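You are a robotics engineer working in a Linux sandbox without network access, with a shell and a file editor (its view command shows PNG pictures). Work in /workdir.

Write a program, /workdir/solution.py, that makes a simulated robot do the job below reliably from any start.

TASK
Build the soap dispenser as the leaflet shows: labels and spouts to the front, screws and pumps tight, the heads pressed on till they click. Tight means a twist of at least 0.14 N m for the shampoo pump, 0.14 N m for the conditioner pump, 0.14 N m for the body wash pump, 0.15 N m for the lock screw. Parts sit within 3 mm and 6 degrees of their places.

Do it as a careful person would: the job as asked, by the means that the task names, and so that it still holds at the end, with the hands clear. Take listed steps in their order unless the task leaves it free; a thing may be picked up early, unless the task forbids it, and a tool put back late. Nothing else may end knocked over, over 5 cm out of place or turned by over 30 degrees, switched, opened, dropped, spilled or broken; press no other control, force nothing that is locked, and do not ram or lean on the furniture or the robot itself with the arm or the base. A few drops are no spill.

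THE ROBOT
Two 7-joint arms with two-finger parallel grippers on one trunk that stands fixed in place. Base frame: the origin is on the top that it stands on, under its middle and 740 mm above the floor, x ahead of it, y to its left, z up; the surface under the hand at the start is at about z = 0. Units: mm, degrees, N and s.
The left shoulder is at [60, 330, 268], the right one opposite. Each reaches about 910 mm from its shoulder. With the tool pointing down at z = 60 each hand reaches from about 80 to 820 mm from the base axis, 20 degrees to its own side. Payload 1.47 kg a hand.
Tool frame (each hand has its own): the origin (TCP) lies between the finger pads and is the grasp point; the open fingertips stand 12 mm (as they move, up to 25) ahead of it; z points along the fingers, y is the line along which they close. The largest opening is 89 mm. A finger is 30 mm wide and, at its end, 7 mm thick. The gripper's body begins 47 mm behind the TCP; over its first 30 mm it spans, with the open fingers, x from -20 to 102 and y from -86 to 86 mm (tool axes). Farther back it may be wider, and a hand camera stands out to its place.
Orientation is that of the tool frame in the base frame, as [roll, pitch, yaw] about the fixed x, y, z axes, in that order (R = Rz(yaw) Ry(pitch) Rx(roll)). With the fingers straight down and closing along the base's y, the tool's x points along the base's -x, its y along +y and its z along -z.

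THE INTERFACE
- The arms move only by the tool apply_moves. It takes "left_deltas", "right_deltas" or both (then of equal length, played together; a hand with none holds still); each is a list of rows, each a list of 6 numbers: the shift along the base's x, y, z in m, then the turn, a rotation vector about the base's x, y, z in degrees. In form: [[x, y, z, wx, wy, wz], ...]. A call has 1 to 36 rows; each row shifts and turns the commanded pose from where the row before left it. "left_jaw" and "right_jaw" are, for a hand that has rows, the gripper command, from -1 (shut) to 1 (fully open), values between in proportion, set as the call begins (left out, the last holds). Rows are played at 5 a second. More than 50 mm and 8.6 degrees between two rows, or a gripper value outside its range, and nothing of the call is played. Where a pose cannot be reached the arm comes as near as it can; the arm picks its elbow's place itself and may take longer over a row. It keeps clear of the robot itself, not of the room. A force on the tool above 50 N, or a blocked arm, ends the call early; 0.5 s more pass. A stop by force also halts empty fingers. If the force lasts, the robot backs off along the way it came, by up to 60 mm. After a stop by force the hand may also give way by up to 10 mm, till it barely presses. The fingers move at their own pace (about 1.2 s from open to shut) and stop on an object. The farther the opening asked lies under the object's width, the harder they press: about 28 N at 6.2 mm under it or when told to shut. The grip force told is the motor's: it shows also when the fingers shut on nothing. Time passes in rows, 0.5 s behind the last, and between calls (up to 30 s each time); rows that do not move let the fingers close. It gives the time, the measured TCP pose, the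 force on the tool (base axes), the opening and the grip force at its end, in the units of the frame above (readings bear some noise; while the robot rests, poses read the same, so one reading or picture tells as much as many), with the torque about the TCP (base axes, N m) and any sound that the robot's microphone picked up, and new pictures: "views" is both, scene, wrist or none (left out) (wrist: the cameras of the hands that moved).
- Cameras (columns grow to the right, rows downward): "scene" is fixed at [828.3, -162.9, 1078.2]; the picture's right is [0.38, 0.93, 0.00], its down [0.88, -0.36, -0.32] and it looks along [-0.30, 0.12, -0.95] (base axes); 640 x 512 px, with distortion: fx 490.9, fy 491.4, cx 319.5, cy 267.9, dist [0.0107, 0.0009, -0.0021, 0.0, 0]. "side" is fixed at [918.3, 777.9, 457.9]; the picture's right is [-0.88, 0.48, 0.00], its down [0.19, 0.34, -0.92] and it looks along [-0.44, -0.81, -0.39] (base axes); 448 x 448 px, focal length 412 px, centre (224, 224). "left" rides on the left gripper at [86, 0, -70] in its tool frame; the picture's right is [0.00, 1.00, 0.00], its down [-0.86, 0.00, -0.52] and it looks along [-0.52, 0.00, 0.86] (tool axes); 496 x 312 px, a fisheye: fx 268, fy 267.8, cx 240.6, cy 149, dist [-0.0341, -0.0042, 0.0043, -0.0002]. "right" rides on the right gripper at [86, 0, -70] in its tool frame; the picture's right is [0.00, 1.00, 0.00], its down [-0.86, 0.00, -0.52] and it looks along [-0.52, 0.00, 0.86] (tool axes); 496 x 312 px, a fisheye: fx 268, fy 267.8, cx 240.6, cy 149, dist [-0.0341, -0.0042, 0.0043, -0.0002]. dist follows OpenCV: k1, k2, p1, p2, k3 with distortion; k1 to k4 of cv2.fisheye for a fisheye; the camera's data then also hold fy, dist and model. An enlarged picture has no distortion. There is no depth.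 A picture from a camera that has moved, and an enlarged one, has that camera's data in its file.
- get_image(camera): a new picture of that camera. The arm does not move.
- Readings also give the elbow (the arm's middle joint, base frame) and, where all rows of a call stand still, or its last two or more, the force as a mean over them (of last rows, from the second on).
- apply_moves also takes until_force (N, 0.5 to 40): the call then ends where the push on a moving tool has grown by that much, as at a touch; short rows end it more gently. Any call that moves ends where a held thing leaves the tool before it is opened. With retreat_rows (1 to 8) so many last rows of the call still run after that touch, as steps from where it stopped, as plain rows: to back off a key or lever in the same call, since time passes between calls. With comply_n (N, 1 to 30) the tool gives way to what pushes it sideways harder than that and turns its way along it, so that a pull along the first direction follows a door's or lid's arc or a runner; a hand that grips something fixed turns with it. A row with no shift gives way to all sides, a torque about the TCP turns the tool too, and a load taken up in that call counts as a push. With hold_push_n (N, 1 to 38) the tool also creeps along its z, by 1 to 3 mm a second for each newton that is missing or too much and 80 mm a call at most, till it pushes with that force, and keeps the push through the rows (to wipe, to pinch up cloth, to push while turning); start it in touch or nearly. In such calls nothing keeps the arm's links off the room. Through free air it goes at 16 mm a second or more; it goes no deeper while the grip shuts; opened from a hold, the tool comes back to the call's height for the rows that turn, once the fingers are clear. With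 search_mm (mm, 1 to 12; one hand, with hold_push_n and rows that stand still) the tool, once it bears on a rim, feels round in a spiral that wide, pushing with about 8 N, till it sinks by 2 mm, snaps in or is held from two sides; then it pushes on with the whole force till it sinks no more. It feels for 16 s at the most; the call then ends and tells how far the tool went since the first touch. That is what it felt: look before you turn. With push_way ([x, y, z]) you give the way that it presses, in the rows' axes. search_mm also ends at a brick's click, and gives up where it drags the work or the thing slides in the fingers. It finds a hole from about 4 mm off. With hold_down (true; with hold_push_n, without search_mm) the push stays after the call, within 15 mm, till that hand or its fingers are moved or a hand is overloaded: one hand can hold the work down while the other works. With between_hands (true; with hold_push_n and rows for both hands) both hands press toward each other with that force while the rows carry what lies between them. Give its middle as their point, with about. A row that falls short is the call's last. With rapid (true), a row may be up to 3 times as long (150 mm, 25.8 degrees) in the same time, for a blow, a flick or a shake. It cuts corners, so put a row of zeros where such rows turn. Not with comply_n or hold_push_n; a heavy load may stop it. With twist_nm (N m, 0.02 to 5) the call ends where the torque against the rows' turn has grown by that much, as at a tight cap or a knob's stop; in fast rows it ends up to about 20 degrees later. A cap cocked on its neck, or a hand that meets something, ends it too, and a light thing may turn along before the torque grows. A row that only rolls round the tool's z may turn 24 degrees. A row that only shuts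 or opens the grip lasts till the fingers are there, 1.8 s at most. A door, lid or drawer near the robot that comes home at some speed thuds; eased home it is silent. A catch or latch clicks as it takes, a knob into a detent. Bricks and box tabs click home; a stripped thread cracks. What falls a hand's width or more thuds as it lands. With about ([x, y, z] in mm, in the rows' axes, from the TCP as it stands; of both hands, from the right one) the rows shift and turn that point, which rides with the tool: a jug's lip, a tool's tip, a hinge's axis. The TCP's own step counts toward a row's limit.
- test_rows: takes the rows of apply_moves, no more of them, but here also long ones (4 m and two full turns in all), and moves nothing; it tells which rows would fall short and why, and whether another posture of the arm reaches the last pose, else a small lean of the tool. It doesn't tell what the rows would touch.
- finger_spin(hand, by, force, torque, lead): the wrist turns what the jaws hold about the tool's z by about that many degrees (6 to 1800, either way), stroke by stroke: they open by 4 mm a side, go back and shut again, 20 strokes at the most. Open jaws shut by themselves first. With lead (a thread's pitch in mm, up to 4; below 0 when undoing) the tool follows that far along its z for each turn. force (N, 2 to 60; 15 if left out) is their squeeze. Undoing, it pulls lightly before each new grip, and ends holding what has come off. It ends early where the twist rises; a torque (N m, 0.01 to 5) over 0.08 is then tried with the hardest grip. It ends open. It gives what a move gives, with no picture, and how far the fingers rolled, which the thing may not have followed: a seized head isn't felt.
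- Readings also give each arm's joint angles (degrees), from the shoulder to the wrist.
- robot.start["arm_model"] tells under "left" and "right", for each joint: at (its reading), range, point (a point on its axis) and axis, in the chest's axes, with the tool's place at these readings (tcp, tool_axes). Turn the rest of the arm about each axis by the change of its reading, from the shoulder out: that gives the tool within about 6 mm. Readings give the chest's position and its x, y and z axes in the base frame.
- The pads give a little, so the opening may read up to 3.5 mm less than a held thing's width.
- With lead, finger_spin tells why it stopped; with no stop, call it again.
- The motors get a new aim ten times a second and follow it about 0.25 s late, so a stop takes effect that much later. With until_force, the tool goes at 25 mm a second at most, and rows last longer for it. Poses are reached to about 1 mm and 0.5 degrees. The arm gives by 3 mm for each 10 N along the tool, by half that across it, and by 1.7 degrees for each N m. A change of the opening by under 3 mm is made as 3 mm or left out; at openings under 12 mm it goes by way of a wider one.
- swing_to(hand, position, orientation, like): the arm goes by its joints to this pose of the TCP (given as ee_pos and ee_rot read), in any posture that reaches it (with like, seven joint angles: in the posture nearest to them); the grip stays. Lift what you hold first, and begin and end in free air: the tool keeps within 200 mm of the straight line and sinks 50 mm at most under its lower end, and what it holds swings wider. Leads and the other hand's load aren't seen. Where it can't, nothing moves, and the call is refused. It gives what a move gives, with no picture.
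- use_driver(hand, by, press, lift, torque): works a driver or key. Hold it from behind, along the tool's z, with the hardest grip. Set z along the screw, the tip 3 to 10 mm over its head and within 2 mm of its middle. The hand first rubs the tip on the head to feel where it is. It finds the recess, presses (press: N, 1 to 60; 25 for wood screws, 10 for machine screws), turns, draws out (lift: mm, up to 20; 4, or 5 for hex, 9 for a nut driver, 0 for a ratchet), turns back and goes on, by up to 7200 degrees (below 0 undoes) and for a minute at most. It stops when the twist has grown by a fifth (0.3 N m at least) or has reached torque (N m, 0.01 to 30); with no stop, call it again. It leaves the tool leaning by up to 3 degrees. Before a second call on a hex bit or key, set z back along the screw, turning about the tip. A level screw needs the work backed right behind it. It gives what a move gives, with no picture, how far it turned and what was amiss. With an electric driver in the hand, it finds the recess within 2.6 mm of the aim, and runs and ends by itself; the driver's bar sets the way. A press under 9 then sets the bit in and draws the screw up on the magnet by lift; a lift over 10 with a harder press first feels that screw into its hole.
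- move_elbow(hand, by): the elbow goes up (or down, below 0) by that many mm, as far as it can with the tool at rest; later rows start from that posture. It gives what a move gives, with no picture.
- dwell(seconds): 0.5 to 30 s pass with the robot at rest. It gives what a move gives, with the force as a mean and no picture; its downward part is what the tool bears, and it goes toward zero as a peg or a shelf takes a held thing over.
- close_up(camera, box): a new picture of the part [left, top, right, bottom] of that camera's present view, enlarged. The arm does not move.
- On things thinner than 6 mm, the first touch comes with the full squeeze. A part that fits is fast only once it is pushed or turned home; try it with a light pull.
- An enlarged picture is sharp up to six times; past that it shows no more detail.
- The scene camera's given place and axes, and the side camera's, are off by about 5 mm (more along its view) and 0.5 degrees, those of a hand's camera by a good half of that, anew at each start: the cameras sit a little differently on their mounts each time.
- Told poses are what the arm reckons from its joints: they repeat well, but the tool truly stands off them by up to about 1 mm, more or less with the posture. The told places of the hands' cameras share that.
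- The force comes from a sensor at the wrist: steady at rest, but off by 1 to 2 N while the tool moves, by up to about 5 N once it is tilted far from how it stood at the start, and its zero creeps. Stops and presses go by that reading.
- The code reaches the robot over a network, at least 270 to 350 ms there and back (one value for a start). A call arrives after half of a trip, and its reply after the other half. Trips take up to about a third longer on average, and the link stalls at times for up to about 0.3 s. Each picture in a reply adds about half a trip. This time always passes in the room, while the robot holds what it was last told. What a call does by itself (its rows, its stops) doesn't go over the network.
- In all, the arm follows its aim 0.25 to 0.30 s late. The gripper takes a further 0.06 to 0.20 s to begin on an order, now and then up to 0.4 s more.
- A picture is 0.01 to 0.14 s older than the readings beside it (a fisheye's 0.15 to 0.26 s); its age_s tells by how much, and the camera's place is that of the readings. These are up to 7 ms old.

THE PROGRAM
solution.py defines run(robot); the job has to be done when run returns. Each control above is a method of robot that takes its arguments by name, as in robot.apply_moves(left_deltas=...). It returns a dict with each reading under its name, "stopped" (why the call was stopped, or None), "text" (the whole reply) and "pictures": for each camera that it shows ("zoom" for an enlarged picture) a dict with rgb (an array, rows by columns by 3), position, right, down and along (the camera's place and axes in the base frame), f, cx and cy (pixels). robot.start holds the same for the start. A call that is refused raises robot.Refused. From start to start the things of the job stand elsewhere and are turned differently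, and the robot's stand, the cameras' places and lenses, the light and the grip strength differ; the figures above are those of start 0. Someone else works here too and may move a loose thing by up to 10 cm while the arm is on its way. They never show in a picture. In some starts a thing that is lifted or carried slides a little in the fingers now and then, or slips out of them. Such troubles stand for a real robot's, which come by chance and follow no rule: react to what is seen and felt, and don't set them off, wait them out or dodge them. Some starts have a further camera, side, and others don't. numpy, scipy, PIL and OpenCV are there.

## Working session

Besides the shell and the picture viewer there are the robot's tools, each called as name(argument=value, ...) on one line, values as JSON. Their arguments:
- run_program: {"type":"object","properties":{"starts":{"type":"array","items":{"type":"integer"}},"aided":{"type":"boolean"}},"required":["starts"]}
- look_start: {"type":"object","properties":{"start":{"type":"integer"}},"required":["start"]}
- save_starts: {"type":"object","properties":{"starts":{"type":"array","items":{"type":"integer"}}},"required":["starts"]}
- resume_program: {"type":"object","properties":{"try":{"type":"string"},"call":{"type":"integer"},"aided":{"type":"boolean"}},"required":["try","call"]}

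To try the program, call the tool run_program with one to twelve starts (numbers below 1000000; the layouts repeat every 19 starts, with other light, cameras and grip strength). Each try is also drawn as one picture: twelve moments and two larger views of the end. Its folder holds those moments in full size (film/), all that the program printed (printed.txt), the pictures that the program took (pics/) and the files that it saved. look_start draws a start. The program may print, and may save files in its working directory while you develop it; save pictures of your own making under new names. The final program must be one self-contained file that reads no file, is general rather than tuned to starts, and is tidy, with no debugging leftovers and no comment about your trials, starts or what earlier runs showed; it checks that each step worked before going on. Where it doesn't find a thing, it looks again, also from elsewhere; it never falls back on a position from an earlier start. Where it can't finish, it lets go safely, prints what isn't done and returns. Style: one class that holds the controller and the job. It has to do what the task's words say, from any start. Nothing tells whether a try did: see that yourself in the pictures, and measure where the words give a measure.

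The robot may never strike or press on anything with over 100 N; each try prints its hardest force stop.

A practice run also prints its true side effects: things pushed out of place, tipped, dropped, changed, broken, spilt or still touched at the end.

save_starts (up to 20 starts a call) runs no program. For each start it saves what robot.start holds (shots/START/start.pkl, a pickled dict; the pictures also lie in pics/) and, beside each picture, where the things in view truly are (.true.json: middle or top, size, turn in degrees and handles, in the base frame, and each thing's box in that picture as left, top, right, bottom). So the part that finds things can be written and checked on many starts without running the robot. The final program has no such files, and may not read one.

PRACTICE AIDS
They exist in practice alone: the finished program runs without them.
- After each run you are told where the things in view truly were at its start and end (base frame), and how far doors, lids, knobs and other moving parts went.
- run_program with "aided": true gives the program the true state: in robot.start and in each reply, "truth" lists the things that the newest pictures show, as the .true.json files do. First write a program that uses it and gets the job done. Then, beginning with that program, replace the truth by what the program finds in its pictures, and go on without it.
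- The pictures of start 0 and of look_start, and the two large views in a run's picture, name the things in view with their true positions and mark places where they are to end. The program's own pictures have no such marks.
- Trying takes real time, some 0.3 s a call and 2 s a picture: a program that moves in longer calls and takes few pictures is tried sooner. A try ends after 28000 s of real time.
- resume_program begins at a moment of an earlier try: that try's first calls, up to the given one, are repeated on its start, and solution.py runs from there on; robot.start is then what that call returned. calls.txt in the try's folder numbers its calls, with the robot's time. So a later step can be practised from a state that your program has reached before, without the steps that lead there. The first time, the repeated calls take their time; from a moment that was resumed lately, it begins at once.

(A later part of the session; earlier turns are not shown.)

```bash
cd /workdir; sed -n 420,830p src/e_robot.py
```

```text
        if score > SURE and (moved > 2.8 or kind_of(name) in ("screw", "key")):
            self.load = self.load._replace(grip=inv(self.tools[hand]) @ pose)

    # ---- planning

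    def reliefs(self, without=None):
        return [relief(self.obstacles(without), margin) for margin in (0.4, 3.5, 55)]

    def strains(self, name, options, poses, reliefs):
        """For each hand and hold, the least strain with the part at one of the poses, and that pose."""
        rise = min(HANDLING[kind_of(name)].depth, 109 if kind_of(name) == "pump" else 21) + 35
        table = np.array([[strain(hand, pose @ hold.pose, hold.opening, rise, reliefs) for pose in poses]
                          for hand, hold in options])
        return table.min(1), [poses[index] for index in table.argmin(1)]

    def ease(self, name, pose, reliefs):
        """The least strain with which a part at this pose can be gripped."""
        options = [(hand, hold) for hand in SIDES for hold in holds(kind_of(name))]
        return self.strains(name, options, turned(pose, HANDLING[kind_of(name)].period), reliefs)[0].min()

    def hemmed_in(self, name):
        return name in self.places and self.ease(name, self.places[name], self.reliefs(name)) == np.inf

    def spare_places(self, name):
        """Poses on free floor of the trays at which a part may be set aside; each with its equals."""
        near, period, places = relief(self.world(name), 22), HANDLING[kind_of(name)].period, []
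        for tray in TRAYS:
            for x in range(-105, 106, 35):
                for y in range(-90, 91, 30):
                    spot = self.places[tray] @ shift(x, y, TRAY_FLOOR)
                    postures = [turned(pose, period) for pose in turned(spot, 30)[:period // 30]]
                    if name in SCREWS:
                        postures += [[pose @ LYING] for pose in turned(spot, 30)]
                    places += [poses for poses in postures
                               if ground(near, apply(poses[0], surface(model_of(name)))).max() <= TRAY_FLOOR + 1]
        return places

    def plan(self, name, *stops):
        """How to carry a part to each stop (a list of equal poses), setting it aside to grip anew if need be.

        Gives the hand, the hold, the part's pose for it, and the first stop's pose or the place aside.
        """
        kind, reliefs = kind_of(name), self.reliefs(name)
        options = [(hand, hold) for hand in SIDES for hold in holds(kind)]
        takes, starts = self.strains(name, options, turned(self.places[name], HANDLING[kind].period), reliefs)
        ends = [self.strains(name, options, poses, reliefs) for poses in stops]
        extras = np.array([hold.cost for _, hold in options])
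        costs, goals = extras + sum(end[0] for end in ends), ends[0][1]
        aside = np.zeros(len(options), bool)
        if (takes + costs).min() == np.inf and kind not in ("key", "pump"):
            useful = np.flatnonzero((takes + extras <= np.sort(takes + extras)[:10].max()) & (takes < np.inf)
                                    | (costs < np.inf) | (extras < 0.5))
            options, starts, goals = ([each[index] for index in useful] for each in (options, starts, goals))
            takes, extras, costs, aside = (each[useful] for each in (takes, extras, costs, aside))
            spare = [self.strains(name, options, poses, reliefs) for poses in self.spare_places(name)]
            table = np.array([strains for strains, _ in spare]).reshape(-1, len(options))
            for _ in range(2):
                via = table + (table + costs).min(1, keepdims=True) + extras + 20
                for index in np.flatnonzero(via.min(0, initial=np.inf) < costs):
                    place = via[:, index].argmin()
                    costs[index], goals[index], aside[index] = via[place, index], spare[place][1][index], True
        best = np.argmin(takes + costs)
        self.note("plan", name, options[best], takes[best], costs[best], starts[best], goals[best], aside[best])
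        if takes[best] + costs[best] == np.inf:
            raise Failed(f"there is no way to grip the {name}")
        return *options[best], starts[best], goals[best], aside[best]

    # ---- taking and placing

    def take(self, name, target, *stops):
        """Picks a part up so that it can go to the stops, which are poses in the target's frame."""
        frame = self.pose_of(target)
        hand, hold, self.places[name], goal, aside = self.plan(name, *([frame @ pose for pose in stop] for stop in stops))
        model, opening = model_of(name), hold.opening
        round_ = HANDLING[kind_of(name)].period == 30 and upright(self.places[name])
        tool = self.places[name] @ hold.pose
        over = apply(self.places[name], surface(model))[:, 2].max() + 25 - apply(tool, surface(gripper(opening)))[:, 2].min()
        self.travel(hand, shift(z=over) @ tool, opening)
        view = self.look(hand, (model, self.places[name]), margin=11)
        self.expect([view], name, (8, 8, 0, 0, 0, 0 if round_ else 18 if name in SCREWS else 5))
        tool = self.places[name] @ hold.pose
        self.reach(hand, shift(z=over - 3) @ tool, shift(z=over - 18) @ tool, step=15, rest=0)
        if self.lower(hand, shift(z=3) @ tool, 6, step=5, beyond=0) > 1.5 or self.lower(hand, tool, 3, 1, beyond=0) > 2.5:
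            raise Failed(f"the fingers met something over the {name}")
        self.jaws(hand, 0)
        if abs(self.gap(hand) - hold.width) > 4 - 2 * (hold.width < 8):
            raise Failed(f"the fingers did not close on the {name}")
        origin = self.places.pop(name)
        self.load = Load(hand, name, inv(self.tools[hand]) @ origin, hold.width, origin, goal if aside else inv(frame) @ goal, aside)
        self.rise(hand, 20, step=5)
        if HANDLING[kind_of(name)].depth > 30:
            self.rise(hand, HANDLING[kind_of(name)].depth - 10)

    def shove(self, name):
        """Pushes a lying screw with one finger, sideways or back, to where it can be gripped."""
        reliefs, pose, hand = self.reliefs(name), self.places[name], self.nearer_hand(self.places["pump tray"])
        options = [(np.inf, None, None, None, None)]
        for spin, distance in product(range(0, 181, 15), (15, 30, 45)):
            frame = flat(*(pose @ inv(LYING))[:3, 3], yaw_of(self.places["pump tray"]) + spin)
            if ground(reliefs[0], apply(frame, [[x, 0, 0] for x in range(distance + 5)])).max() > frame[2, 3] + 1:
                continue
            rear = apply(inv(frame) @ pose, surface(SCREW))[:, 0].min() - 5
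            ways = []
            for gap, side, way, pitch, roll in product((14, 28), (-1, 1), (-1, 1), (0, 15, 30), (0, 15)):
                finger = turn(x=-roll * side) @ grasp((0, -side * (gap + 7) / 2, 0), 90 - 90 * way, -way * pitch, gap, way * CORNER)
                start, end = (frame @ shift(rear + x, 0, 8.4) @ finger for x in (-3, distance))
                ways.append((sum(strain(hand, tool, gap, 30, reliefs) for tool in (start, end)), gap, start, end))
            cost, *way = min(ways, key=lambda each: each[0])
            push = shift(*distance * frame[:3, 0])
            if cost < np.inf:
                options.append((cost + min(self.ease(name, push @ pose, reliefs), 20) - distance / 30, *way, push))
        cost, gap, start, end, push = min(options, key=lambda option: option[0])
        self.note("shove", cost, hand, gap, start, end)
        if cost == np.inf:
            raise Failed(f"there is no way to free the {name}")
        self.travel(hand, shift(z=35) @ start, gap)
        if self.lower(hand, start, 3, step=3, beyond=0) < 3:
            self.move(hand, shift(z=self.tools[hand][2, 3] - start[2, 3]) @ end, step=3, until_force=8)
        self.rise(hand, 30)
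        pose, score = self.inspect(apply(push @ self.places.pop(name), [0, 0, 12]))
        if score < SURE:
            raise Failed(f"the {name} did not go where it was pushed")
        self.places[name] = pose

    def tool_for(self, pose):
        """The tool's pose that brings the held part to this pose."""
        return pose @ inv(self.load.grip)

    def held(self):
        return model_of(self.load.name), self.tools[self.load.hand] @ self.load.grip

    def let_go(self):
        """Opens the hand that holds a part and takes it up; tells which hand that is."""
        hand, width, self.load = self.load.hand, self.load.width, None
        self.jaws(hand, opening_for(width))
        self.rise(hand, 45)
        return hand

    def set_down(self, place):
        """Stands or lays the held part on a free place."""
        hand, name = self.load[:2]
        self.travel(hand, self.tool_for(shift(z=40) @ place))
        self.check_load(self.look(hand, self.held(), margin=15), widely=True)
        self.reach(hand, self.tool_for(shift(z=8) @ place), step=10, rest=0)
        if self.lower(hand, self.tool_for(place), 2.5, step=1.0, beyond=4) > 3:
            raise Failed(f"the {name} met something as it was set down")
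        self.places[name] = place
        self.let_go()

    def align(self, target, seat, depth):
        """Brings the held part close over a seat, a pose in the target's frame; gives the tool's goal."""
        hand, base = self.load.hand, "stand" if target in self.mounted else target
        self.travel(hand, self.tool_for(shift(z=depth + 35) @ self.pose_of(target) @ seat))
        around = (model_of(base), self.places[base]) if base == "stand" else ((rod(120, 0, 44),), self.pose_of(target) @ seat)
        view = self.look(hand, self.held(), around, margin=12)
        self.check_load(view, widely=True)
        self.expect([view], base, (6, 6, 0, 0, 0, 2 if base == "stand" else 0.3))
        goal = self.tool_for(self.pose_of(target) @ seat)
        self.reach(hand, shift(z=depth + 30) @ goal, shift(z=depth + 14) @ goal, step=10, rest=0)
        if self.lower(hand, shift(z=depth + 4 if depth < 100 else 26) @ goal, step=5, beyond=0) > 1.5:
            raise Failed(f"the {self.load.name} met something over its place")
        view = self.look(hand, self.held(), (model_of(self.load.name), self.pose_of(target) @ seat), margin=14)
        self.check_load(view, widely=False)
        self.measure([view], target, (1.5, 1.5, 0, 0, 0, 0.5 if target == "stand" else 0))
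        return self.tool_for(self.pose_of(target) @ seat)

    def sink(self, goal, within=1.6):
        """Lowers the held part till the tool is this near its goal, trying round about where it catches."""
        hand, name = self.load[:2]
        pitch, centre, spots, catch = HANDLING[kind_of(name)].play, np.zeros(3), list(PECKS), -np.inf
        while spots:
            spot = centre + pitch * np.array(spots.pop(0))
            short = self.peck(hand, goal, spot, 1.8 * (catch > 0))
            self.note("short", name, spot[:2], round(short, 1))
            if short < within:
                return
            if short < catch - 3:  # through one hole and on the rim of the next
                centre, spots = spot, PECKS[1:]
            catch = short if catch < 0 else min(catch, short)
        raise Failed(f"the {name} does not go into its place")

    def fetch(self, name, target, seat):
        """Gets a part into a hand in a grip that takes it to its seat."""
        for _ in range(4):
            if not self.load:
                self.take(name, target, turned(seat, HANDLING[kind_of(name)].period))
            if not self.load.aside:
                return
            self.set_down(self.load.place)
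        raise Failed(f"the {name} does not come into the right grip")

    def release(self, target):
        """Leaves the held part in its seat on the target; tells which hand held it."""
        self.mounted[self.load.name] = self.mounted.get(target, np.eye(4)) @ self.load.place
        return self.let_go()

    def confirm(self, hand, name):
        """Makes sure that a part sits in its seat."""
        seat = self.mounted[name]
        view = self.look(hand, (model_of(name), self.pose_of(name)), margin=8)
        seen = self.measure([view], name, (2, 2, 2, 0, 0, 0 if HANDLING[kind_of(name)].period == 30 else 3))
        self.note("seated", name, seen, inv(seat) @ self.mounted[name])
        if not seen:
            self.places[name] = self.places["stand"] @ self.mounted.pop(name)
            raise Failed(f"the {name} does not sit in its place")
        self.mounted[name] = seat

    # ---- the steps

    def mount(self, name, seat, target="stand"):
        """Puts a part into its seat, a pose in the target's frame."""
        if not self.load and kind_of(name) == "flask":
            self.face_front(name)
        self.fetch(name, target, seat)
        self.sink(self.align(target, self.load.place, HANDLING[kind_of(name)].depth))
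        self.confirm(self.release(target), name)

    def set_screw(self, name):
        """Puts a screw into the free post that is farther from the screws' tray."""
        if not self.load and name not in self.places:
            self.find_screws()
        seats = [shift(side * POST_X, 0, SCREW_SET - POST_TOP) for side in (-1, 1)]
        seat = max((seat for seat in seats if all(apart(self.mounted["yoke"] @ seat, self.mounted[screw]) > 20
                                                  for screw in SCREWS if screw in self.mounted)),
                   key=lambda seat: apart(self.pose_of("yoke") @ seat, shift(*shoulder(self.nearer_hand(self.places["pump tray"])))))
        if not upright(self.load.origin if self.load else self.places[name]):
            for _ in range(3):
                if self.hemmed_in(name):
                    self.shove(name)
            self.fetch(name, "yoke", shift(z=7) @ seat)
            self.sink(self.align("yoke", self.load.place, 4.5))
            self.places[name] = self.pose_of("yoke") @ seat
            hand = self.let_go()
            self.expect([self.look(hand, (SCREW, self.places[name]), margin=12)], name, (2, 2, 7, 0, 0, 0))
        self.mount(name, seat, "yoke")

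    def spin(self, name, lead, tight, torque):
        """Turns a screw or a pump down with the fingers till its foot is at this height and it resists."""
        hold = min(holds(kind_of(name)), key=lambda each: each.pose[2, 2])
        pose, reliefs, opening = self.pose_of(name), self.reliefs(name), hold.opening
        hand = min(SIDES, key=lambda side: strain(side, flat(*pose[:3, 3], bearing(side, pose)) @ hold.pose, opening, 30, reliefs))
        for _ in range(7):
            self.mounted[name] = flat(*self.mounted[name][:3, 3], bearing(hand, pose) - yaw_of(self.places["stand"]))
            self.travel(hand, shift(z=45) @ self.pose_of(name) @ hold.pose, opening)
            self.expect([self.look(hand, (STAND, self.places["stand"]), margin=10)], "stand", (6, 6, 0, 0, 0, 3))
            self.expect([self.look(hand, (model_of(name)[1:], self.pose_of(name)), margin=12)], name, (0.5, 0.5, 6, 0, 0, 0))
            tool = self.pose_of(name) @ hold.pose
            self.reach(hand, shift(z=40) @ tool, shift(z=30) @ tool, rest=0)
            if self.lower(hand, tool, step=4, beyond=0) > 2:
                raise Failed(f"the fingers met something over the {name}")
            stopped = self.call("finger_spin", hand=hand, by=1800, lead=lead, force=15, torque=torque)["stopped"]
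            self.tools[hand] = self.reading(hand)
            self.mounted[name][2, 3] = max(tight, self.mounted[name][2, 3] + self.tools[hand][2, 3] - tool[2, 3])
            self.jaws(hand, opening)
            self.rise(hand, 45)
            if stopped and self.mounted[name][2, 3] < tight + 2:
                self.mounted[name][2, 3] = tight
                return
        raise Failed(f"the {name} does not turn home")

    def key_seats(self, screw):
        return turned(flat(*self.mounted[screw][:3, 3], 0) @ shift(z=23.5 - RECESS), 30)

    def twist(self, hand, axis, by, **options):
        """Turns the hand slowly about an upright axis through a point; tells whether that was stopped."""
        rows = [[0, 0, 0, 0, 0, math.copysign(3, by)]] * round(abs(by) / 3)
        played = self.play(hand, rows, about=(axis - self.tools[hand][:3, 3]).tolist(), **options)
        self.tools[hand] = self.reading(hand)
        return not played

    def tighten(self, screw):
        """Tightens a screw with the key, a sixth of a turn at a time."""
        if not self.load:
            self.take("key", "stand", *(self.key_seats(each) for each in SCREWS))
        hand, reliefs = self.load.hand, self.reliefs()
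        seat = min(self.key_seats(screw), key=lambda pose: sum(min(50, strain(
            hand, self.tool_for(self.places["stand"] @ pose @ turn(z=-by)), 18, 35 * (by == 0), reliefs)) for by in (0, 33, 66)))
        goal = self.align(screw, inv(self.mounted[screw]) @ seat, RECESS)
        spots = list(PECKS[:self.tries])
        for _ in range(30):
            touch = self.peck(hand, goal, 0.6 * np.array(spots[0]), 0)
            tip = self.held()[1][:3, 3]
            stopped = self.twist(hand, tip, -66, hold_push_n=5, push_way=DOWN, twist_nm=TIGHT)
            short = self.reading(hand)[2, 3] - goal[2, 3]
            self.note("key", spots[0][:2], round(touch, 1), round(short, 1), stopped)
            if short < RECESS - 1.2:
                self.twist(hand, tip, 3)
            else:
                spots.pop(0)
            self.rise(hand, RECESS + 3 - short, step=2)
            if stopped and short < RECESS - 1.2:
                return
            if not spots:
                break
        raise Failed(f"the key does not tighten the {screw}")

    def return_key(self):
        if self.load:
            seat = flat(*HOLDER, TRAY_FLOOR, yaw_of(inv(self.places["pump tray"]) @ self.load.origin))
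            self.sink(self.align("pump tray", seat, HANDLING["key"].depth))
            self.places["key"] = self.places["pump tray"] @ seat
            self.let_go()

    def press_head(self, colour):
        """Presses a head on its pump with the spout to the front."""
        name, pump = f"{colour} head", f"{colour} pump"
        self.mounted[pump] = shift(*self.mounted[pump][:3, 3])
        self.fetch(name, pump, flat(0, 0, STEM_TOP - SOCKET, -90))
        self.sink(self.align(pump, self.load.place, SOCKET), within=SOCKET - 1.6)
        clicked = self.click(self.load.hand, 18)
        hand = self.release(pump)
        for force in (28, 38):
            if not clicked:
                self.jaws(hand, 0)
                tips = apply(self.tools[hand], [0, 0, fingertip(0)])
                over = shift(*apply(self.pose_of(name), [0, 0, 18 + SOCKET]) - tips) @ self.tools[hand]
                self.reach(hand, shift(z=10) @ over, over, step=10)
                clicked = self.click(hand, force)
                self.move(hand, shift(z=25) @ over, step=10, rest=0)
        self.confirm(hand, name)

    def fit_pump(self, colour):
        """Screws a pump into its flask."""
        name = f"{colour} pump"
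        if name not in self.mounted:
            self.mount(name, shift(z=PUMP_SET - PLATE), f"{colour} flask")
        self.spin(name, 3.0, PUMP_TIGHT, TIGHT)

    def steps(self):
        """The steps in the leaflet's order."""
        yield Step(1, "finding the parts", None, self.survey)
        yield Step(2, "the drip pan", "pan", partial(self.mount, "pan", shift(0, PAN_Y, PLATE)))
        yield Step(3, "the drip grid", "grid", partial(self.mount, "grid", shift(0, PAN_Y, PLATE + PAN_FLOOR)))
        for k, colour in enumerate(COLOURS):
            pocket = shift((k - 1) * POCKET_PITCH, POCKET_Y, PLATE)
            yield Step(4, f"the {colour} flask", f"{colour} flask", partial(self.mount, f"{colour} flask", pocket))
        yield Step(5, "the yoke", "yoke", partial(self.mount, "yoke", shift(0, POCKET_Y, POST_TOP)))
        for screw in SCREWS:
            yield Step(6.1, f"the {screw}", screw, partial(self.set_screw, screw))
        for screw in SCREWS:
            yield Step(6.2, f"turning in the {screw}", screw, partial(self.spin, screw, 1.0, SCREW_TIGHT, TIGHT))
        for screw in SCREWS:
            yield Step(6.3, f"tightening the {screw}", "key", partial(self.tighten, screw))
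        yield Step(6.4, "putting the key back", "key", self.return_key)
        for colour in COLOURS:
            yield Step(7, f"the {colour} pump", f"{colour} pump", partial(self.fit_pump, colour))
        for colour in COLOURS:
            yield Step(8, f"the {colour} head", f"{colour} head", partial(self.press_head, colour))

    def withdraw(self):
        """Takes the hands up from whatever they were at."""
        for hand in SIDES:
            self.tools[hand] = self.reading(hand)
            if not (self.load and self.load.hand == hand) and self.state[f"{hand}_gripper_force"] > 5:
                self.jaws(hand, opening_for(self.gap(hand)))
            if self.tools[hand][2, 3] < 260:
                self.rise(hand, 25, step=5)

    def recover(self, needed):
        """Looks over the table anew after a step went wrong."""
        self.withdraw()
        if needed:
            views = self.overview()
            for name in PARTS:
                if name in self.places and name != needed:
                    self.locate(views, name)
            if needed in SCREWS:
                self.places.pop(needed, None)
            elif needed not in self.mounted and not self.load:
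                self.seek(views, needed)

    def attempt(self, step):
        """Does a step, trying again where it goes wrong; tells whether it is done."""
        for attempt in range(ATTEMPTS):
            try:
                if attempt:
                    self.recover(step.part)
                step.action()
                return True
            except (Failed, self.robot.Refused) as failure:
                print(f"{step.what}: {failure}")
                self.note("FAILED", step.what, failure)
        return False

    def finish(self):
        """Puts back what a hand still holds, and takes the hands clear."""
        try:
            self.withdraw()
            if self.load:
                self.set_down(self.load.origin)
            for hand in SIDES:
                self.park(hand)
        except (Failed, self.robot.Refused) as failure:
            print(f"clearing the hands: {failure}")

    def build(self):
        steps = list(self.steps())
        while steps:
            step = min((step for step in steps if step.stage == steps[0].stage), key=lambda step: self.hemmed_in(step.part))
            if not self.attempt(step):
                break
            steps.remove(step)
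        self.finish()
        print("Not done: " + ", ".join(step.what for step in steps) if steps else "The dispenser is built.")


def run(robot):
    Builder(robot).build()
```

```bash
cd /workdir; cat dev/harness.py dev/t5.py lq.sh lg.sh build.sh; ./lq.sh 014 67 385 440 170
```

```text
# ================= development harness (not part of the final program)
import pickle, time, traceback, base64, zlib, os
np.set_printoptions(suppress=True, precision=2, linewidth=170)
def xyzw(p): return np.array([*p[:3,3],yaw_of(p),lean_of(p)])
def six(p): return np.array([*p[:3,3],*Rotation.from_matrix(p[:3,:3]).as_rotvec(degrees=True)])
def draw(view,items,gain=1.3,others=()):
    im=(255*(np.clip(view['rgb'][...,::-1],0,255)/255.)**(1/gain)).astype(np.uint8).copy()
    for model,pose in items:
        pts,px,n=visible_edges(view,model,pose,spacing(model),others)
        if not len(pts): continue
        o,t=nearest_edges(view,px,n,max(.45/grain(view,apply(pose,pts.mean(0))),1))
        for p,k in zip(px,t): cv2.circle(im,tuple(int(v) for v in p*16),14,(0,255,0) if k>.5 else(0,0,255),-1,cv2.LINE_AA,4)
    return im
def slim(v): return {k:x for k,x in v.items() if k not in('image','fields')}
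T0=time.time(); LOG=[]; FITS=[]; COUNT=[0]; LOUD=[False]
def log(*a):
    line=f'[{COUNT[0]} {time.time()-T0:.0f}] '+' '.join(str(x) for x in a); LOG.append(line)
    if LOUD[0]: print(line)
    open('log.txt','a').write(line+'\n')
_fit=fit; PEND=[]; SAVE=[True]
def fit(views,model,pose,spans,others=(),step=1.0,pivot=None):
    r=_fit(views,model,pose,spans,others,step,pivot)
    PEND.append((views,model,pose,spans,others,step,pivot,r)); return r
def flush(tag,pose=None):
    if not PEND: return
    views,model,start,spans,others,step,pivot,r=max(PEND,key=lambda p:p[7][1]) if pose is None else min(PEND,key=lambda p:np.abs(p[7][0]-pose).sum()); PEND.clear()
    k=len(FITS); FITS.append(dict(tag=tag,views=[slim(v) for v in views],model=[tuple(s) for s in model],start=start,spans=spans,others=[([tuple(s) for s in m],p) for m,p in others],step=step,pivot=pivot,pose=r[0],score=r[1],call=COUNT[0]))
    for v in FITS[-1]['views']: v['screens']=[([tuple(s) for s in m],p) for m,p in v['screens']]
    log(f'  fit{k}',tag,xyzw(r[0]),'d',six(inv(start)@r[0]),f'score {r[1]:.2f}')
    im=draw(views[-1],[(model,r[0])],others=others); cv2.putText(im,f'{k} c{COUNT[0]} {tag} {r[1]:.2f}',(3,14),0,.5,(0,255,255),1); cv2.imwrite(f'fit{k:03}.jpg',im)
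class Dev(Builder):
    truth={}
    def call(self,control,**a):
        COUNT[0]+=1
        r=Builder.call(self,control,**a)
        for t in r.get('truth') or []:
            old=self.truth.get(t['name']); self.truth[t['name']]=t
            if t['name']!='lock screw' and old and np.abs(np.array(old['centre'])-t['centre']).max()>0.5 and 'tray' not in t['name'] and 'towel' not in t['name'] and 'leaflet' not in t['name']: log('      TRUE',t['name'],t['centre'],t['yaw'],'tilt',t['tilt'])
        sc=[(t['centre'],t['tilt']) for t in r.get('truth') or [] if t['name']=='lock screw']
        new=[x for x in sc if x not in self.truth.setdefault('screws',[])]
        if new: self.truth['screws']+=new; log('      TRUE screw',new)
        if control not in('get_image','close_up'):
            h='left' if any('left' in str(k) for k in list(a)+[a.get('hand')]) else 'right'
            opts={k:v for k,v in a.items() if 'deltas' not in k}
            extra={k:v for k,v in r.items() if k not in self.robot.start and k!='truth' and 'mean force' not in k and 'joints allow' not in k and not k.startswith('stopped in') and not (control=='move_elbow' and 'out of reach' in k)}
            if control=='test_rows': log('   ',r['text'][:600].replace('\n',' / '))
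            else: log('   ',h[0],control if control!='apply_moves' else len(a[h+'_deltas']),opts or '',f"t{r['t']:.0f}",xyzw(self.reading(h))[:3],f'y{tool_yaw(self.reading(h)):.0f} l{180-lean_of(self.reading(h)):.1f}','F',np.array(r[h+'_wrist_force']),'T',np.array(r[h+'_torque']),'gap',r[h+'_finger_gap'],r[h+'_gripper_force'],'J',[round(j) for j in r[h+'_joint angles']],(r['stopped'] or '')[:18],extra or '')
            if control not in('apply_moves','test_rows','move_elbow') or (r['stopped'] and 'as much as was asked' not in r['stopped']): log('      TEXT',' / '.join(l for l in r['text'].split('\n') if not l.startswith(('left_','right_','chest','t:','left joints','right joints')))[:500])
        return r
    def note(self,what,*a):
        if what=='calibrated': log('mount',a[0],six(a[1]),'stand',xyzw(a[2]),np.round(a[3],2)); PEND.clear()
        elif what=='find':
            f=sorted(a[1],key=lambda x:-x[1]); log('find',a[0],xyzw(f[0][0]),np.array([x[1] for x in f[:4]])); PEND.clear()
        elif what=='inspect':
            f=sorted(a[0],key=lambda x:-x[1]*x[2]); log('inspect',[(xyzw(p).round(1).tolist(),round(x,2),round(y,2)) for p,x,y in f[:3]]); flush('inspect',f[0][0])
        elif what=='plan':
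            name,(hand,hold),take,cost,start,goal,aside=a; t=start@hold.pose
            log('PLAN',name,hand,f'w{hold.width} take {take:.1f} lean {180-lean_of(t):.0f} wound {wrist_turn(hand,t):.0f} cost {cost:.1f}','ASIDE '+str(xyzw(goal)) if aside else '')
        elif what=='shove': log('SHOVE',a[:3],[xyzw(p) for p in a[3:] if p is not None])
        else: log(what,*[six(x) if getattr(x,'shape',0)==(4,4) else x for x in a])
        if what=='FAILED':
            try: self.snap('failed',self.places['stand'][:3,3] if 'stand' in self.places else (500,0),250)
            except Exception as e: log('snap',e)
    def measure(self,views,name,spans):
        PEND.clear(); r=Builder.measure(self,views,name,spans); flush(name); return r
    def check_load(self,view,widely):
        PEND.clear(); Builder.check_load(self,view,widely); flush('held '+self.load.name,self.tools[self.load.hand]@self.load.grip)
    def face_front(self,name):
        Builder.face_front(self,name); flush('label'); log('front',xyzw(self.places[name]))
    def attempt(self,step):
        self.checkpoint(step.what); return Builder.attempt(self,step)
    def only(self,*words):
        all_=list(Builder.steps(self)); self.steps=lambda:[s for s in all_ if any(w in s.what for w in words)]; self.build(); del self.steps
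    def layout(self):
        t=[t for t in self.robot.start['truth'] if t['name']=='dispenser stand'][0]['centre']
        return min(STANDS,key=lambda k:np.linalg.norm(np.array(STANDS[k])-t[:2]))
    def checkpoint(self,tag):
        d={k:v for k,v in self.__dict__.items() if k not in('robot','state','steps')}
        pickle.dump(d,open(f'ck_{COUNT[0]}.pkl','wb')); log('CHECKPOINT',tag)
    @classmethod
    def resume(cls,robot,path):
        b=cls.__new__(cls); b.__dict__.update(pickle.load(open(path,'rb'))); b.robot=robot; b.state=robot.start; b.truth={}
        COUNT[0]=int(path.split('_')[-1][:-4]); return b
    def snap(self,tag,centre,half=130):
        v=self.look('scene',((Solid(2*half,2*half,1,0,half),),shift(*centre[:2])),margin=0); cv2.imwrite(f'snap_{COUNT[0]}_{tag}.jpg',np.clip(v['rgb'][...,::-1],0,255).astype(np.uint8)); return v
def guarded(f):
    def run(robot):
        try: f(robot)
        except Exception: log(traceback.format_exc()); print(traceback.format_exc()[-900:])
        finally: pickle.dump(FITS,open('fits.pkl','wb'))
    return run
STANDS={0: [496.0, 10.0], 1: [492.0, 5.0], 2: [488.0, -3.0], 3: [449.0, 70.0], 4: [460.0, 23.0], 5: [478.0, -14.0], 6: [537.0, -1.0], 7: [503.0, -38.0], 8: [484.0, 55.0], 9: [561.0, 32.0], 10: [557.0, -82.0], 11: [539.0, 96.0], 12: [528.0, 6.0], 13: [551.0, 50.0], 14: [423.0, -34.0], 15: [525.0, -105.0], 16: [536.0, 51.0], 17: [537.0, 77.0], 18: [558.0, -124.0]}
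ATTEMPTS=3
class T5(Dev):
    driver=False
    def tighten(self,screw):
        if self.driver and screw==SCREWS[0]:
            self.driver=False
            if not self.load: self.take("key","stand",*(self.key_seats(each) for each in SCREWS))
            hand,reliefs=self.load.hand,self.reliefs()
            seat=min(self.key_seats(screw),key=lambda pose: sum(min(50,strain(hand,self.tool_for(self.places["stand"]@pose@turn(z=-by)),18,35*(by==0),reliefs)) for by in(0,33,66)))
            goal=self.align(screw,inv(self.mounted[screw])@seat,RECESS)
            if 180-lean_of(goal)<3:
                self.move(hand,shift(z=7)@goal); log('DRIVER goal',xyzw(goal))
                r=self.call('use_driver',hand=hand,by=400,press=10,lift=5,torque=0.24); self.tools[hand]=self.reading(hand)
                self.rise(hand,12,step=3)
                if r['stopped'] and 'no recess' not in r['stopped']: return
        self.tries=9
        Dev.tighten(self,screw)
    def build(self):
        steps=list(self.steps()); bad=[]
        while steps:
            step=min((s for s in steps if s.stage==steps[0].stage),key=lambda s:self.hemmed_in(s.part)); steps.remove(step)
            try: ok=self.attempt(step)
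            except Exception: log(traceback.format_exc()); ok=False
            if not ok:
                bad.append(step.what)
                if step.stage in(1,4,5): break
                if self.load and self.load.name!='key':
                    try: self.withdraw(); self.set_down(self.load.origin)
                    except Exception: log(traceback.format_exc()); break
                w=step.what.split()
                if 'screw' in step.what: steps=[s for s in steps if ' '.join(w[-2:]) not in s.what or step.stage>6.15]
                if 'pump' in step.what: steps=[s for s in steps if w[-2]+' head' not in s.what]
        self.finish(); print('BAD',bad,[s.what for s in steps]); log('END',bad)
@guarded
def run(robot):
    b=T5(robot); L=b.layout(); log('LAYOUT',L); b.driver=L in(2,8,6,16,17)
    b.build()
    b.snap('end',b.places['stand'][:3,3])
#!/bin/bash
# short log
./lg.sh $1 $2 ${3:-0} ${4:-99999} 400 | grep -v "CHECKPOINT" | sed -E "s/ T \[[^]]*\]//; s/ J \[[^]]*\]//; s/'until_force'/uf/; s/ [0-9.]+s$//; s/stopped in row/STOP/" | cut -c1-${5:-170}
#!/bin/bash
# ./lg.sh RUN START [from call] [to call] [width]
awk -v a=${3:-0} -v b=${4:-99999} '{n=$1; gsub(/\[/,"",n); if ($1 ~ /^\[/) c=n+0; if (c>=a && c<=b) print}' runs/$1_start$2/log.txt | sed -E "s/ +/ /g; s/\[ /[/g; s/ \]/]/g; s/'(left|right)_jaw': (-?[0-9]\.[0-9]{1,2})[0-9]*/jaw \2/; s/'hand': '[a-z]*',? ?//; s/^\[([0-9]+) [0-9]+\]/\1/" | cut -c1-${5:-260}
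#!/bin/bash
# ./build.sh            final program;  ./build.sh dev/tN.py   with harness and test script
cd /workdir
if [ -z "$1" ]; then cat src/*.py > solution.py; else cat src/*.py dev/harness.py "$1" > solution.py; fi
python3 -m py_compile solution.py && (python3 -m pyflakes solution.py 2>/dev/null | grep -v "imported but\|redefinition" | head; true)
385 TRUE hex key [591.0, -184.0, 183.0] 94.0 tilt 1
385 l 3 t1557 [589.8 -175. 245.4] y-86 l24.7 F [1.6 -1.3 0.2] gap 17.8 27.3 
386 TRUE hex key [593.0, -183.0, 184.0] 158.0 tilt 0
386 l 10 t1560 [585.9 -179.4 246.3] y-22 l24.4 F [1.3 -1.1 -0.5] gap 17.8 27.9 
387 TRUE hex key [593.0, -184.0, 183.0] 158.0 tilt 0
387 l 4 {uf: 3} t1562 [585.2 -180.6 245.5] y-22 l24.4 F [1.5 -1.3 0.6] gap 17.8 27.8 STOP 4 ( 
388 TRUE hex key [592.0, -184.0, 183.0] 92.0 tilt 0
388 l 22 {'about': [7.25764813550029, -2.965788649429328, -121.1561735923156], 'hold_push_n': 5, 'push_way': [0, 0, -1], 'twist_nm': 0.24} t1567 [592.3 -175.7 245.3] y-88
388 key (0.0, 0.0) 0.8 0.6 False
389 TRUE hex key [593.0, -184.0, 183.0] 95.0 tilt 1
389 l 1 {'about': [0.1576481355003807, -7.865788649429334, -120.95617359231561]} t1568 [592.5 -175.6 245.3] y-85 l24.8 F [0.7 -1.6 3.4] gap 17.8 28.0 
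390 TRUE hex key [592.0, -184.0, 183.0] 95.0 tilt 0
390 l 3 t1570 [592.4 -176. 245.5] y-85 l24.4 F [1.2 -1.3 -1.1] gap 17.8 28.0 
391 TRUE hex key [591.0, -182.0, 184.0] 158.0 tilt 0
391 l 10 t1573 [583.9 -179. 247.] y-23 l24.5 F [1.2 -1.2 -0.8] gap 17.8 28.2 
392 TRUE hex key [592.0, -182.0, 183.0] 157.0 tilt 0
392 l 4 {uf: 3} t1575 [584.3 -178.9 245.4] y-23 l24.5 F [1.2 -1.3 0.4] gap 17.8 27.6 STOP 4 ( 
393 TRUE shampoo flask [569.0, -18.0, 73.0] -83.0 tilt 0
393 TRUE hex key [591.0, -181.0, 183.0] 92.0 tilt 1
393 l 22 {'about': [7.589302669765175, -2.7188870304854333, -121.1416439404934], 'hold_push_n': 5, 'push_way': [0, 0, -1], 'twist_nm': 0.24} t1580 [590.8 -173. 245.3] y-8
393 key (0.0, 0.0) 0.7 0.6 False
394 TRUE hex key [592.0, -182.0, 183.0] 95.0 tilt 0
394 l 1 {'about': [1.0893026697651749, -8.618887030485439, -121.0416439404934]} t1581 [591.2 -173.8 245.5] y-85 l24.5 F [0.3 -0.6 4.2] gap 17.8 28.3 
395 TRUE hex key [592.0, -181.0, 183.0] 95.0 tilt 0
395 l 3 t1583 [591. -173.6 245.7] y-85 l24.3 F [1.3 -1.4 -1.] gap 17.8 28.1 
396 TRUE hex key [592.0, -182.0, 184.0] 157.0 tilt 0
396 l 10 t1586 [584.7 -178.9 246.9] y-23 l24.7 F [1.4 -1.1 -0.9] gap 17.8 28.3 
397 TRUE hex key [592.0, -182.0, 183.0] 157.0 tilt 0
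397 l 5 {uf: 3} t1587 [584.6 -179.1 245.4] y-23 l24.7 F [1.1 -1.2 0.2] gap 17.8 28.0 STOP 5 ( 
398 TRUE hex key [592.0, -183.0, 183.0] 92.0 tilt 0
398 l 22 {'about': [7.898319320394535, -3.0782499337829847, -121.11328864976531], 'hold_push_n': 5, 'push_way': [0, 0, -1], 'twist_nm': 0.24} t1593 [592.4 -174.1 245.3] y
398 key (0.0, 0.0) 0.7 0.6 False
399 TRUE hex key [593.0, -183.0, 183.0] 94.0 tilt 1
399 l 1 {'about': [0.09831932039458025, -8.078249933782985, -121.01328864976531]} t1594 [591.9 -174.2 245.3] y-85 l24.9 F [1.3 -1. 3.4] gap 17.8 27.7 
400 TRUE hex key [592.0, -182.0, 183.0] 95.0 tilt 0
400 l 3 t1595 [591.3 -173.6 245.9] y-86 l24.6 F [1.1 -1.3 -0.8] gap 17.8 27.4 
401 TRUE hex key [593.0, -182.0, 184.0] 158.0 tilt 0
401 l 10 t1598 [585.9 -179.1 246.9] y-22 l24.5 F [1.2 -1. -0.7] gap 17.8 28.3 
402 TRUE hex key [593.0, -182.0, 183.0] 158.0 tilt 0
402 l 5 {uf: 3} t1600 [585.7 -179.3 245.7] y-22 l24.5 F [1.2 -1. 0.3] gap 17.8 27.9 STOP 5 ( 
403 l 22 {'about': [7.372355011497461, -3.242268899822733, -121.14216372621388], 'hold_push_n': 5, 'push_way': [0, 0, -1], 'twist_nm': 0.24} t1605 [593.1 -174.1 245.5] y-
403 key (0.0, 0.0) 1.0 0.8 False
404 TRUE hex key [593.0, -183.0, 183.0] 94.0 tilt 1
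404 l 1 {'about': [-0.027644988502515844, -8.44226889982275, -120.94216372621389]} t1606 [592.9 -174.1 245.5] y-86 l24.8 F [0.8 -0.5 4.] gap 17.8 28.3 
405 TRUE hex key [593.0, -182.0, 183.0] 94.0 tilt 0
405 l 3 t1608 [592.6 -174.1 245.7] y-86 l24.7 F [1.3 -1.3 -0.9] gap 17.8 27.6 
406 TRUE hex key [592.0, -183.0, 184.0] 158.0 tilt 0
406 l 10 t1611 [585.1 -179.7 246.4] y-22 l24.2 F [1.1 -1. -0.8] gap 17.8 27.9 
407 TRUE hex key [592.0, -183.0, 183.0] 158.0 tilt 0
407 l 5 {uf: 3} t1613 [584.9 -179.9 245.6] y-22 l24.3 F [1.2 -1.2 0.2] gap 17.8 28.0 STOP 5 ( 
408 l 22 {'about': [6.992063984944025, -3.0567206220873686, -121.16953106524788], 'hold_push_n': 5, 'push_way': [0, 0, -1], 'twist_nm': 0.24} t1618 [591.9 -175.2 245.4] y
408 key (0.0, 0.0) 0.9 0.7 False
409 l 1 {'about': [-0.007936015055975076, -7.756720622087386, -120.96953106524789]} t1619 [591.8 -174.9 245.4] y-85 l24.9 F [0.7 -0.9 4.5] gap 17.8 28.0 
410 l 3 t1621 [591.6 -174.7 245.8] y-85 l24.5 F [1.2 -1.1 -1.1] gap 17.8 27.7 
411 l 10 t1624 [585.1 -180.4 245.9] y-22 l24.2 F [1.2 -1.2 -0.8] gap 17.8 28.0 
412 l 5 {uf: 3} t1626 [584.8 -180.3 245.5] y-22 l24.3 F [1.3 -1.3 0.4] gap 17.8 27.6 STOP 5 ( 
413 TRUE hex key [592.0, -184.0, 183.0] 91.0 tilt 0
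413 l 22 {'about': [7.051879275252531, -2.9101787229662364, -121.1696728426333], 'hold_push_n': 5, 'push_way': [0, 0, -1], 'twist_nm': 0.24} t1631 [592. -175.9 245.3] y-8
413 key (0.0, 0.0) 0.8 0.6 False
414 l 1 {'about': [-0.14812072474751403, -7.310178722966242, -120.96967284263332]} t1632 [591.2 -175.3 245.3] y-86 l24.9 F [1.1 -1.3 3.4] gap 17.8 27.8 
415 TRUE hex key [592.0, -183.0, 183.0] 94.0 tilt 0
415 l 3 t1634 [591.4 -175.3 245.7] y-86 l24.3 F [1. -1.3 -1.2] gap 17.8 28.8 
416 TRUE hex key [592.0, -182.0, 184.0] 158.0 tilt 0
416 l 10 t1637 [585.2 -179. 246.7] y-22 l24.4 F [1.3 -1. -0.8] gap 17.8 27.9 
417 TRUE hex key [592.0, -182.0, 183.0] 158.0 tilt 0
417 l 5 {uf: 3} t1639 [585.1 -179.3 245.5] y-22 l24.4 F [1.3 -1.1 0.4] gap 17.8 28.3 STOP 5 ( 
418 l 22 {'about': [7.262813356530046, -2.9531171531154428, -121.15617359231558], 'hold_push_n': 5, 'push_way': [0, 0, -1], 'twist_nm': 0.24} t1644 [592.6 -174.3 245.5] y
418 key (0.0, 0.0) 0.8 0.8 False
419 TRUE hex key [593.0, -183.0, 183.0] 95.0 tilt 0
419 l 1 {'about': [-0.2371866434699541, -7.953117153115443, -121.15617359231558]} t1645 [592.4 -174.5 245.5] y-85 l24.7 F [0.9 -1. 3.8] gap 17.8 27.9 
420 l 3 t1647 [592.5 -174.6 245.7] y-85 l24.4 F [1.1 -1.4 -1.] gap 17.8 27.9 
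421 TRUE hex key [591.0, -182.0, 184.0] 158.0 tilt 0
421 l 10 t1650 [584. -179.1 246.2] y-22 l24.5 F [1.1 -0.9 -0.7] gap 17.8 27.8 
422 TRUE hex key [591.0, -182.0, 182.0] 158.0 tilt 0
422 l 5 {uf: 3} t1652 [583.3 -179.1 244.2] y-22 l24.5 F [0.9 -1. 0.6] gap 17.8 27.9 STOP 5 ( 
423 TRUE hex key [590.0, -182.0, 179.0] 101.0 tilt 0
423 l 22 {'about': [7.523415892854473, -2.87572980890468, -121.14213201719889], 'hold_push_n': 5, 'push_way': [0, 0, -1], 'twist_nm': 0.24} t1657 [589. -174.1 241.5] y-79
423 TEXT STOP 20 (left hand): the torque grew by the amount asked; the commanded pose is now the measured one
423 key (0.0, 0.0) -0.5 -3.2 True
424 l 1 {'about': [1.8234158928544275, -7.87572980890468, -118.4421320171989]} t1658 [588.7 -174.2 241.5] y-77 l24.7 F [1.1 -1. -0.5] gap 17.8 27.6 
425 TRUE hex key [590.0, -182.0, 188.0] 103.0 tilt 0
425 l 5 t1660 [588.8 -174. 250.5] y-77 l24.7 F [1.2 -1.2 -1.1] gap 17.8 28.2 
425 Traceback (most recent call last):
 File "solution.py", line 1695, in build
 try: ok=self.attempt(step)
 ~~~~~~~~~~~~^^^^^^
 File "solution.py", line 1652, in attempt
 self.checkpoint(step.what); return Builder.attempt(self,step)
 ~~~~~~~~~~~~~~~^^^^^^^^^^^
 File "solution.py", line 1660, in checkpoint
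 ~~~~~~~~~~~^^^^^^^^^^^^^^^^^^^^^^^^^^^^^^^^^^^
_pickle.PicklingError: Can't pickle <class '<run_path>.Load'>: import of module '<run_path>' failed

425 Traceback (most recent call last):
 File "solution.py", line 1695, in build
 try: ok=self.attempt(step)
 ~~~~~~~~~~~~^^^^^^
 File "solution.py", line 1652, in attempt
 self.checkpoint(step.what); return Builder.attempt(self,step)
 ~~~~~~~~~~~~~~~^^^^^^^^^^^
 File "solution.py", line 1660, in checkpoint
 ~~~~~~~~~~~^^^^^^^^^^^^^^^^^^^^^^^^^^^^^^^^^^^
_pickle.PicklingError: Can't pickle <class '<run_path>.Load'>: import of module '<run_path>' failed

425 Traceback (most recent call last):
 File "solution.py", line 1695, in build
 try: ok=self.attempt(step)
 ~~~~~~~~~~~~^^^^^^
 File "solution.py", line 1652, in attempt
 self.checkpoint(step.what); return Builder.attempt(self,step)
 ~~~~~~~~~~~~~~~^^^^^^^^^^^
 File "solution.py", line 1660, in checkpoint
 ~~~~~~~~~~~^^^^^^^^^^^^^^^^^^^^^^^^^^^^^^^^^^^
_pickle.PicklingError: Can't pickle <class '<run_path>.Load'>: import of module '<run_path>' failed

425 Traceback (most recent call last):
 File "solution.py", line 1695, in build
 try: ok=self.attempt(step)
 ~~~~~~~~~~~~^^^^^^
 File "solution.py", line 1652, in attempt
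 self.checkpoint(step.what); return Builder.attempt(self,step)
 ~~~~~~~~~~~~~~~^^^^^^^^^^^
 File "solution.py", line 1660, in checkpoint
 ~~~~~~~~~~~^^^^^^^^^^^^^^^^^^^^^^^^^^^^^^^^^^^
_pickle.PicklingError: Can't pickle <class '<run_path>.Load'>: import of module '<run_path>' failed

425 Traceback (most recent call last):
 File "solution.py", line 1695, in build
 try: ok=self.attempt(step)
 ~~~~~~~~~~~~^^^^^^
 File "solution.py", line 1652, in attempt
 self.checkpoint(step.what); return Builder.attempt(self,step)
 ~~~~~~~~~~~~~~~^^^^^^^^^^^
 File "solution.py", line 1660, in checkpoint
 ~~~~~~~~~~~^^^^^^^^^^^^^^^^^^^^^^^^^^^^^^^^^^^
_pickle.PicklingError: Can't pickle <class '<run_path>.Load'>: import of module '<run_path>' failed

426 TRUE hex key [590.0, -182.0, 213.0] 103.0 tilt 0
426 l 5 t1663 [588.6 -174. 275.3] y-77 l24.6 F [1.2 -1.3 -1.] gap 17.8 27.9 
427 TRUE hex key [630.0, 300.0, 103.0] 91.0 tilt 0
427 l 18 t1667 [630. 308. 165.1] y-89 l24.4 F [1. -1.4 -1.] gap 17.8 27.4 
428 slid key [-1.05 -0.04 1.13 -0.03 0.66 -0.01] 0.760835881344974 0.8619517190381885
428 moved 1.9
428 fit76 held key [630.18 300.84 44.81 -89.47 0.69] d [-1.05 -0.04 1.13 -0.03 0.66 -0.01] score 0.86
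429 TRUE hex key [631.0, 301.0, 70.0] 91.0 tilt 1
429 l 4 t1672 [630.9 309.7 132.2] y-89 l25.1 F [1.1 -1.5 -1.] gap 17.8 27.6 
430 TRUE hex key [631.0, 301.0, 60.0] 91.0 tilt 1
430 l 14 {uf: 2.5} t1676 [630.9 309.2 122.1] y-89 l25.1 F [1. -1.3 0.2] gap 17.8 28.0 STOP 14 
431 TRUE hex key [629.0, 300.0, 60.0] 91.0 tilt 2
431 l 3 {jaw -0.37} t1677 [630.9 309.2 122.1] y-89 l25.1 F [0.9 -1.3 -0.4] gap 28.0 0.1 
432 l 4 t1679 [630.8 309.5 167.4] y-89 l25.1 F [1. -1.4 -0.6] gap 28.0 0.1 
433 l 22 t1684 [330.9 538.8 330.] y38 l0.1 F [0.7 -1.7 -0.2] gap 28.0 0.0 
433 END ['the drip pan', 'tightening the second screw', 'putting the key back', 'the orange pump', 'the green pump', 'the blue pump']
```

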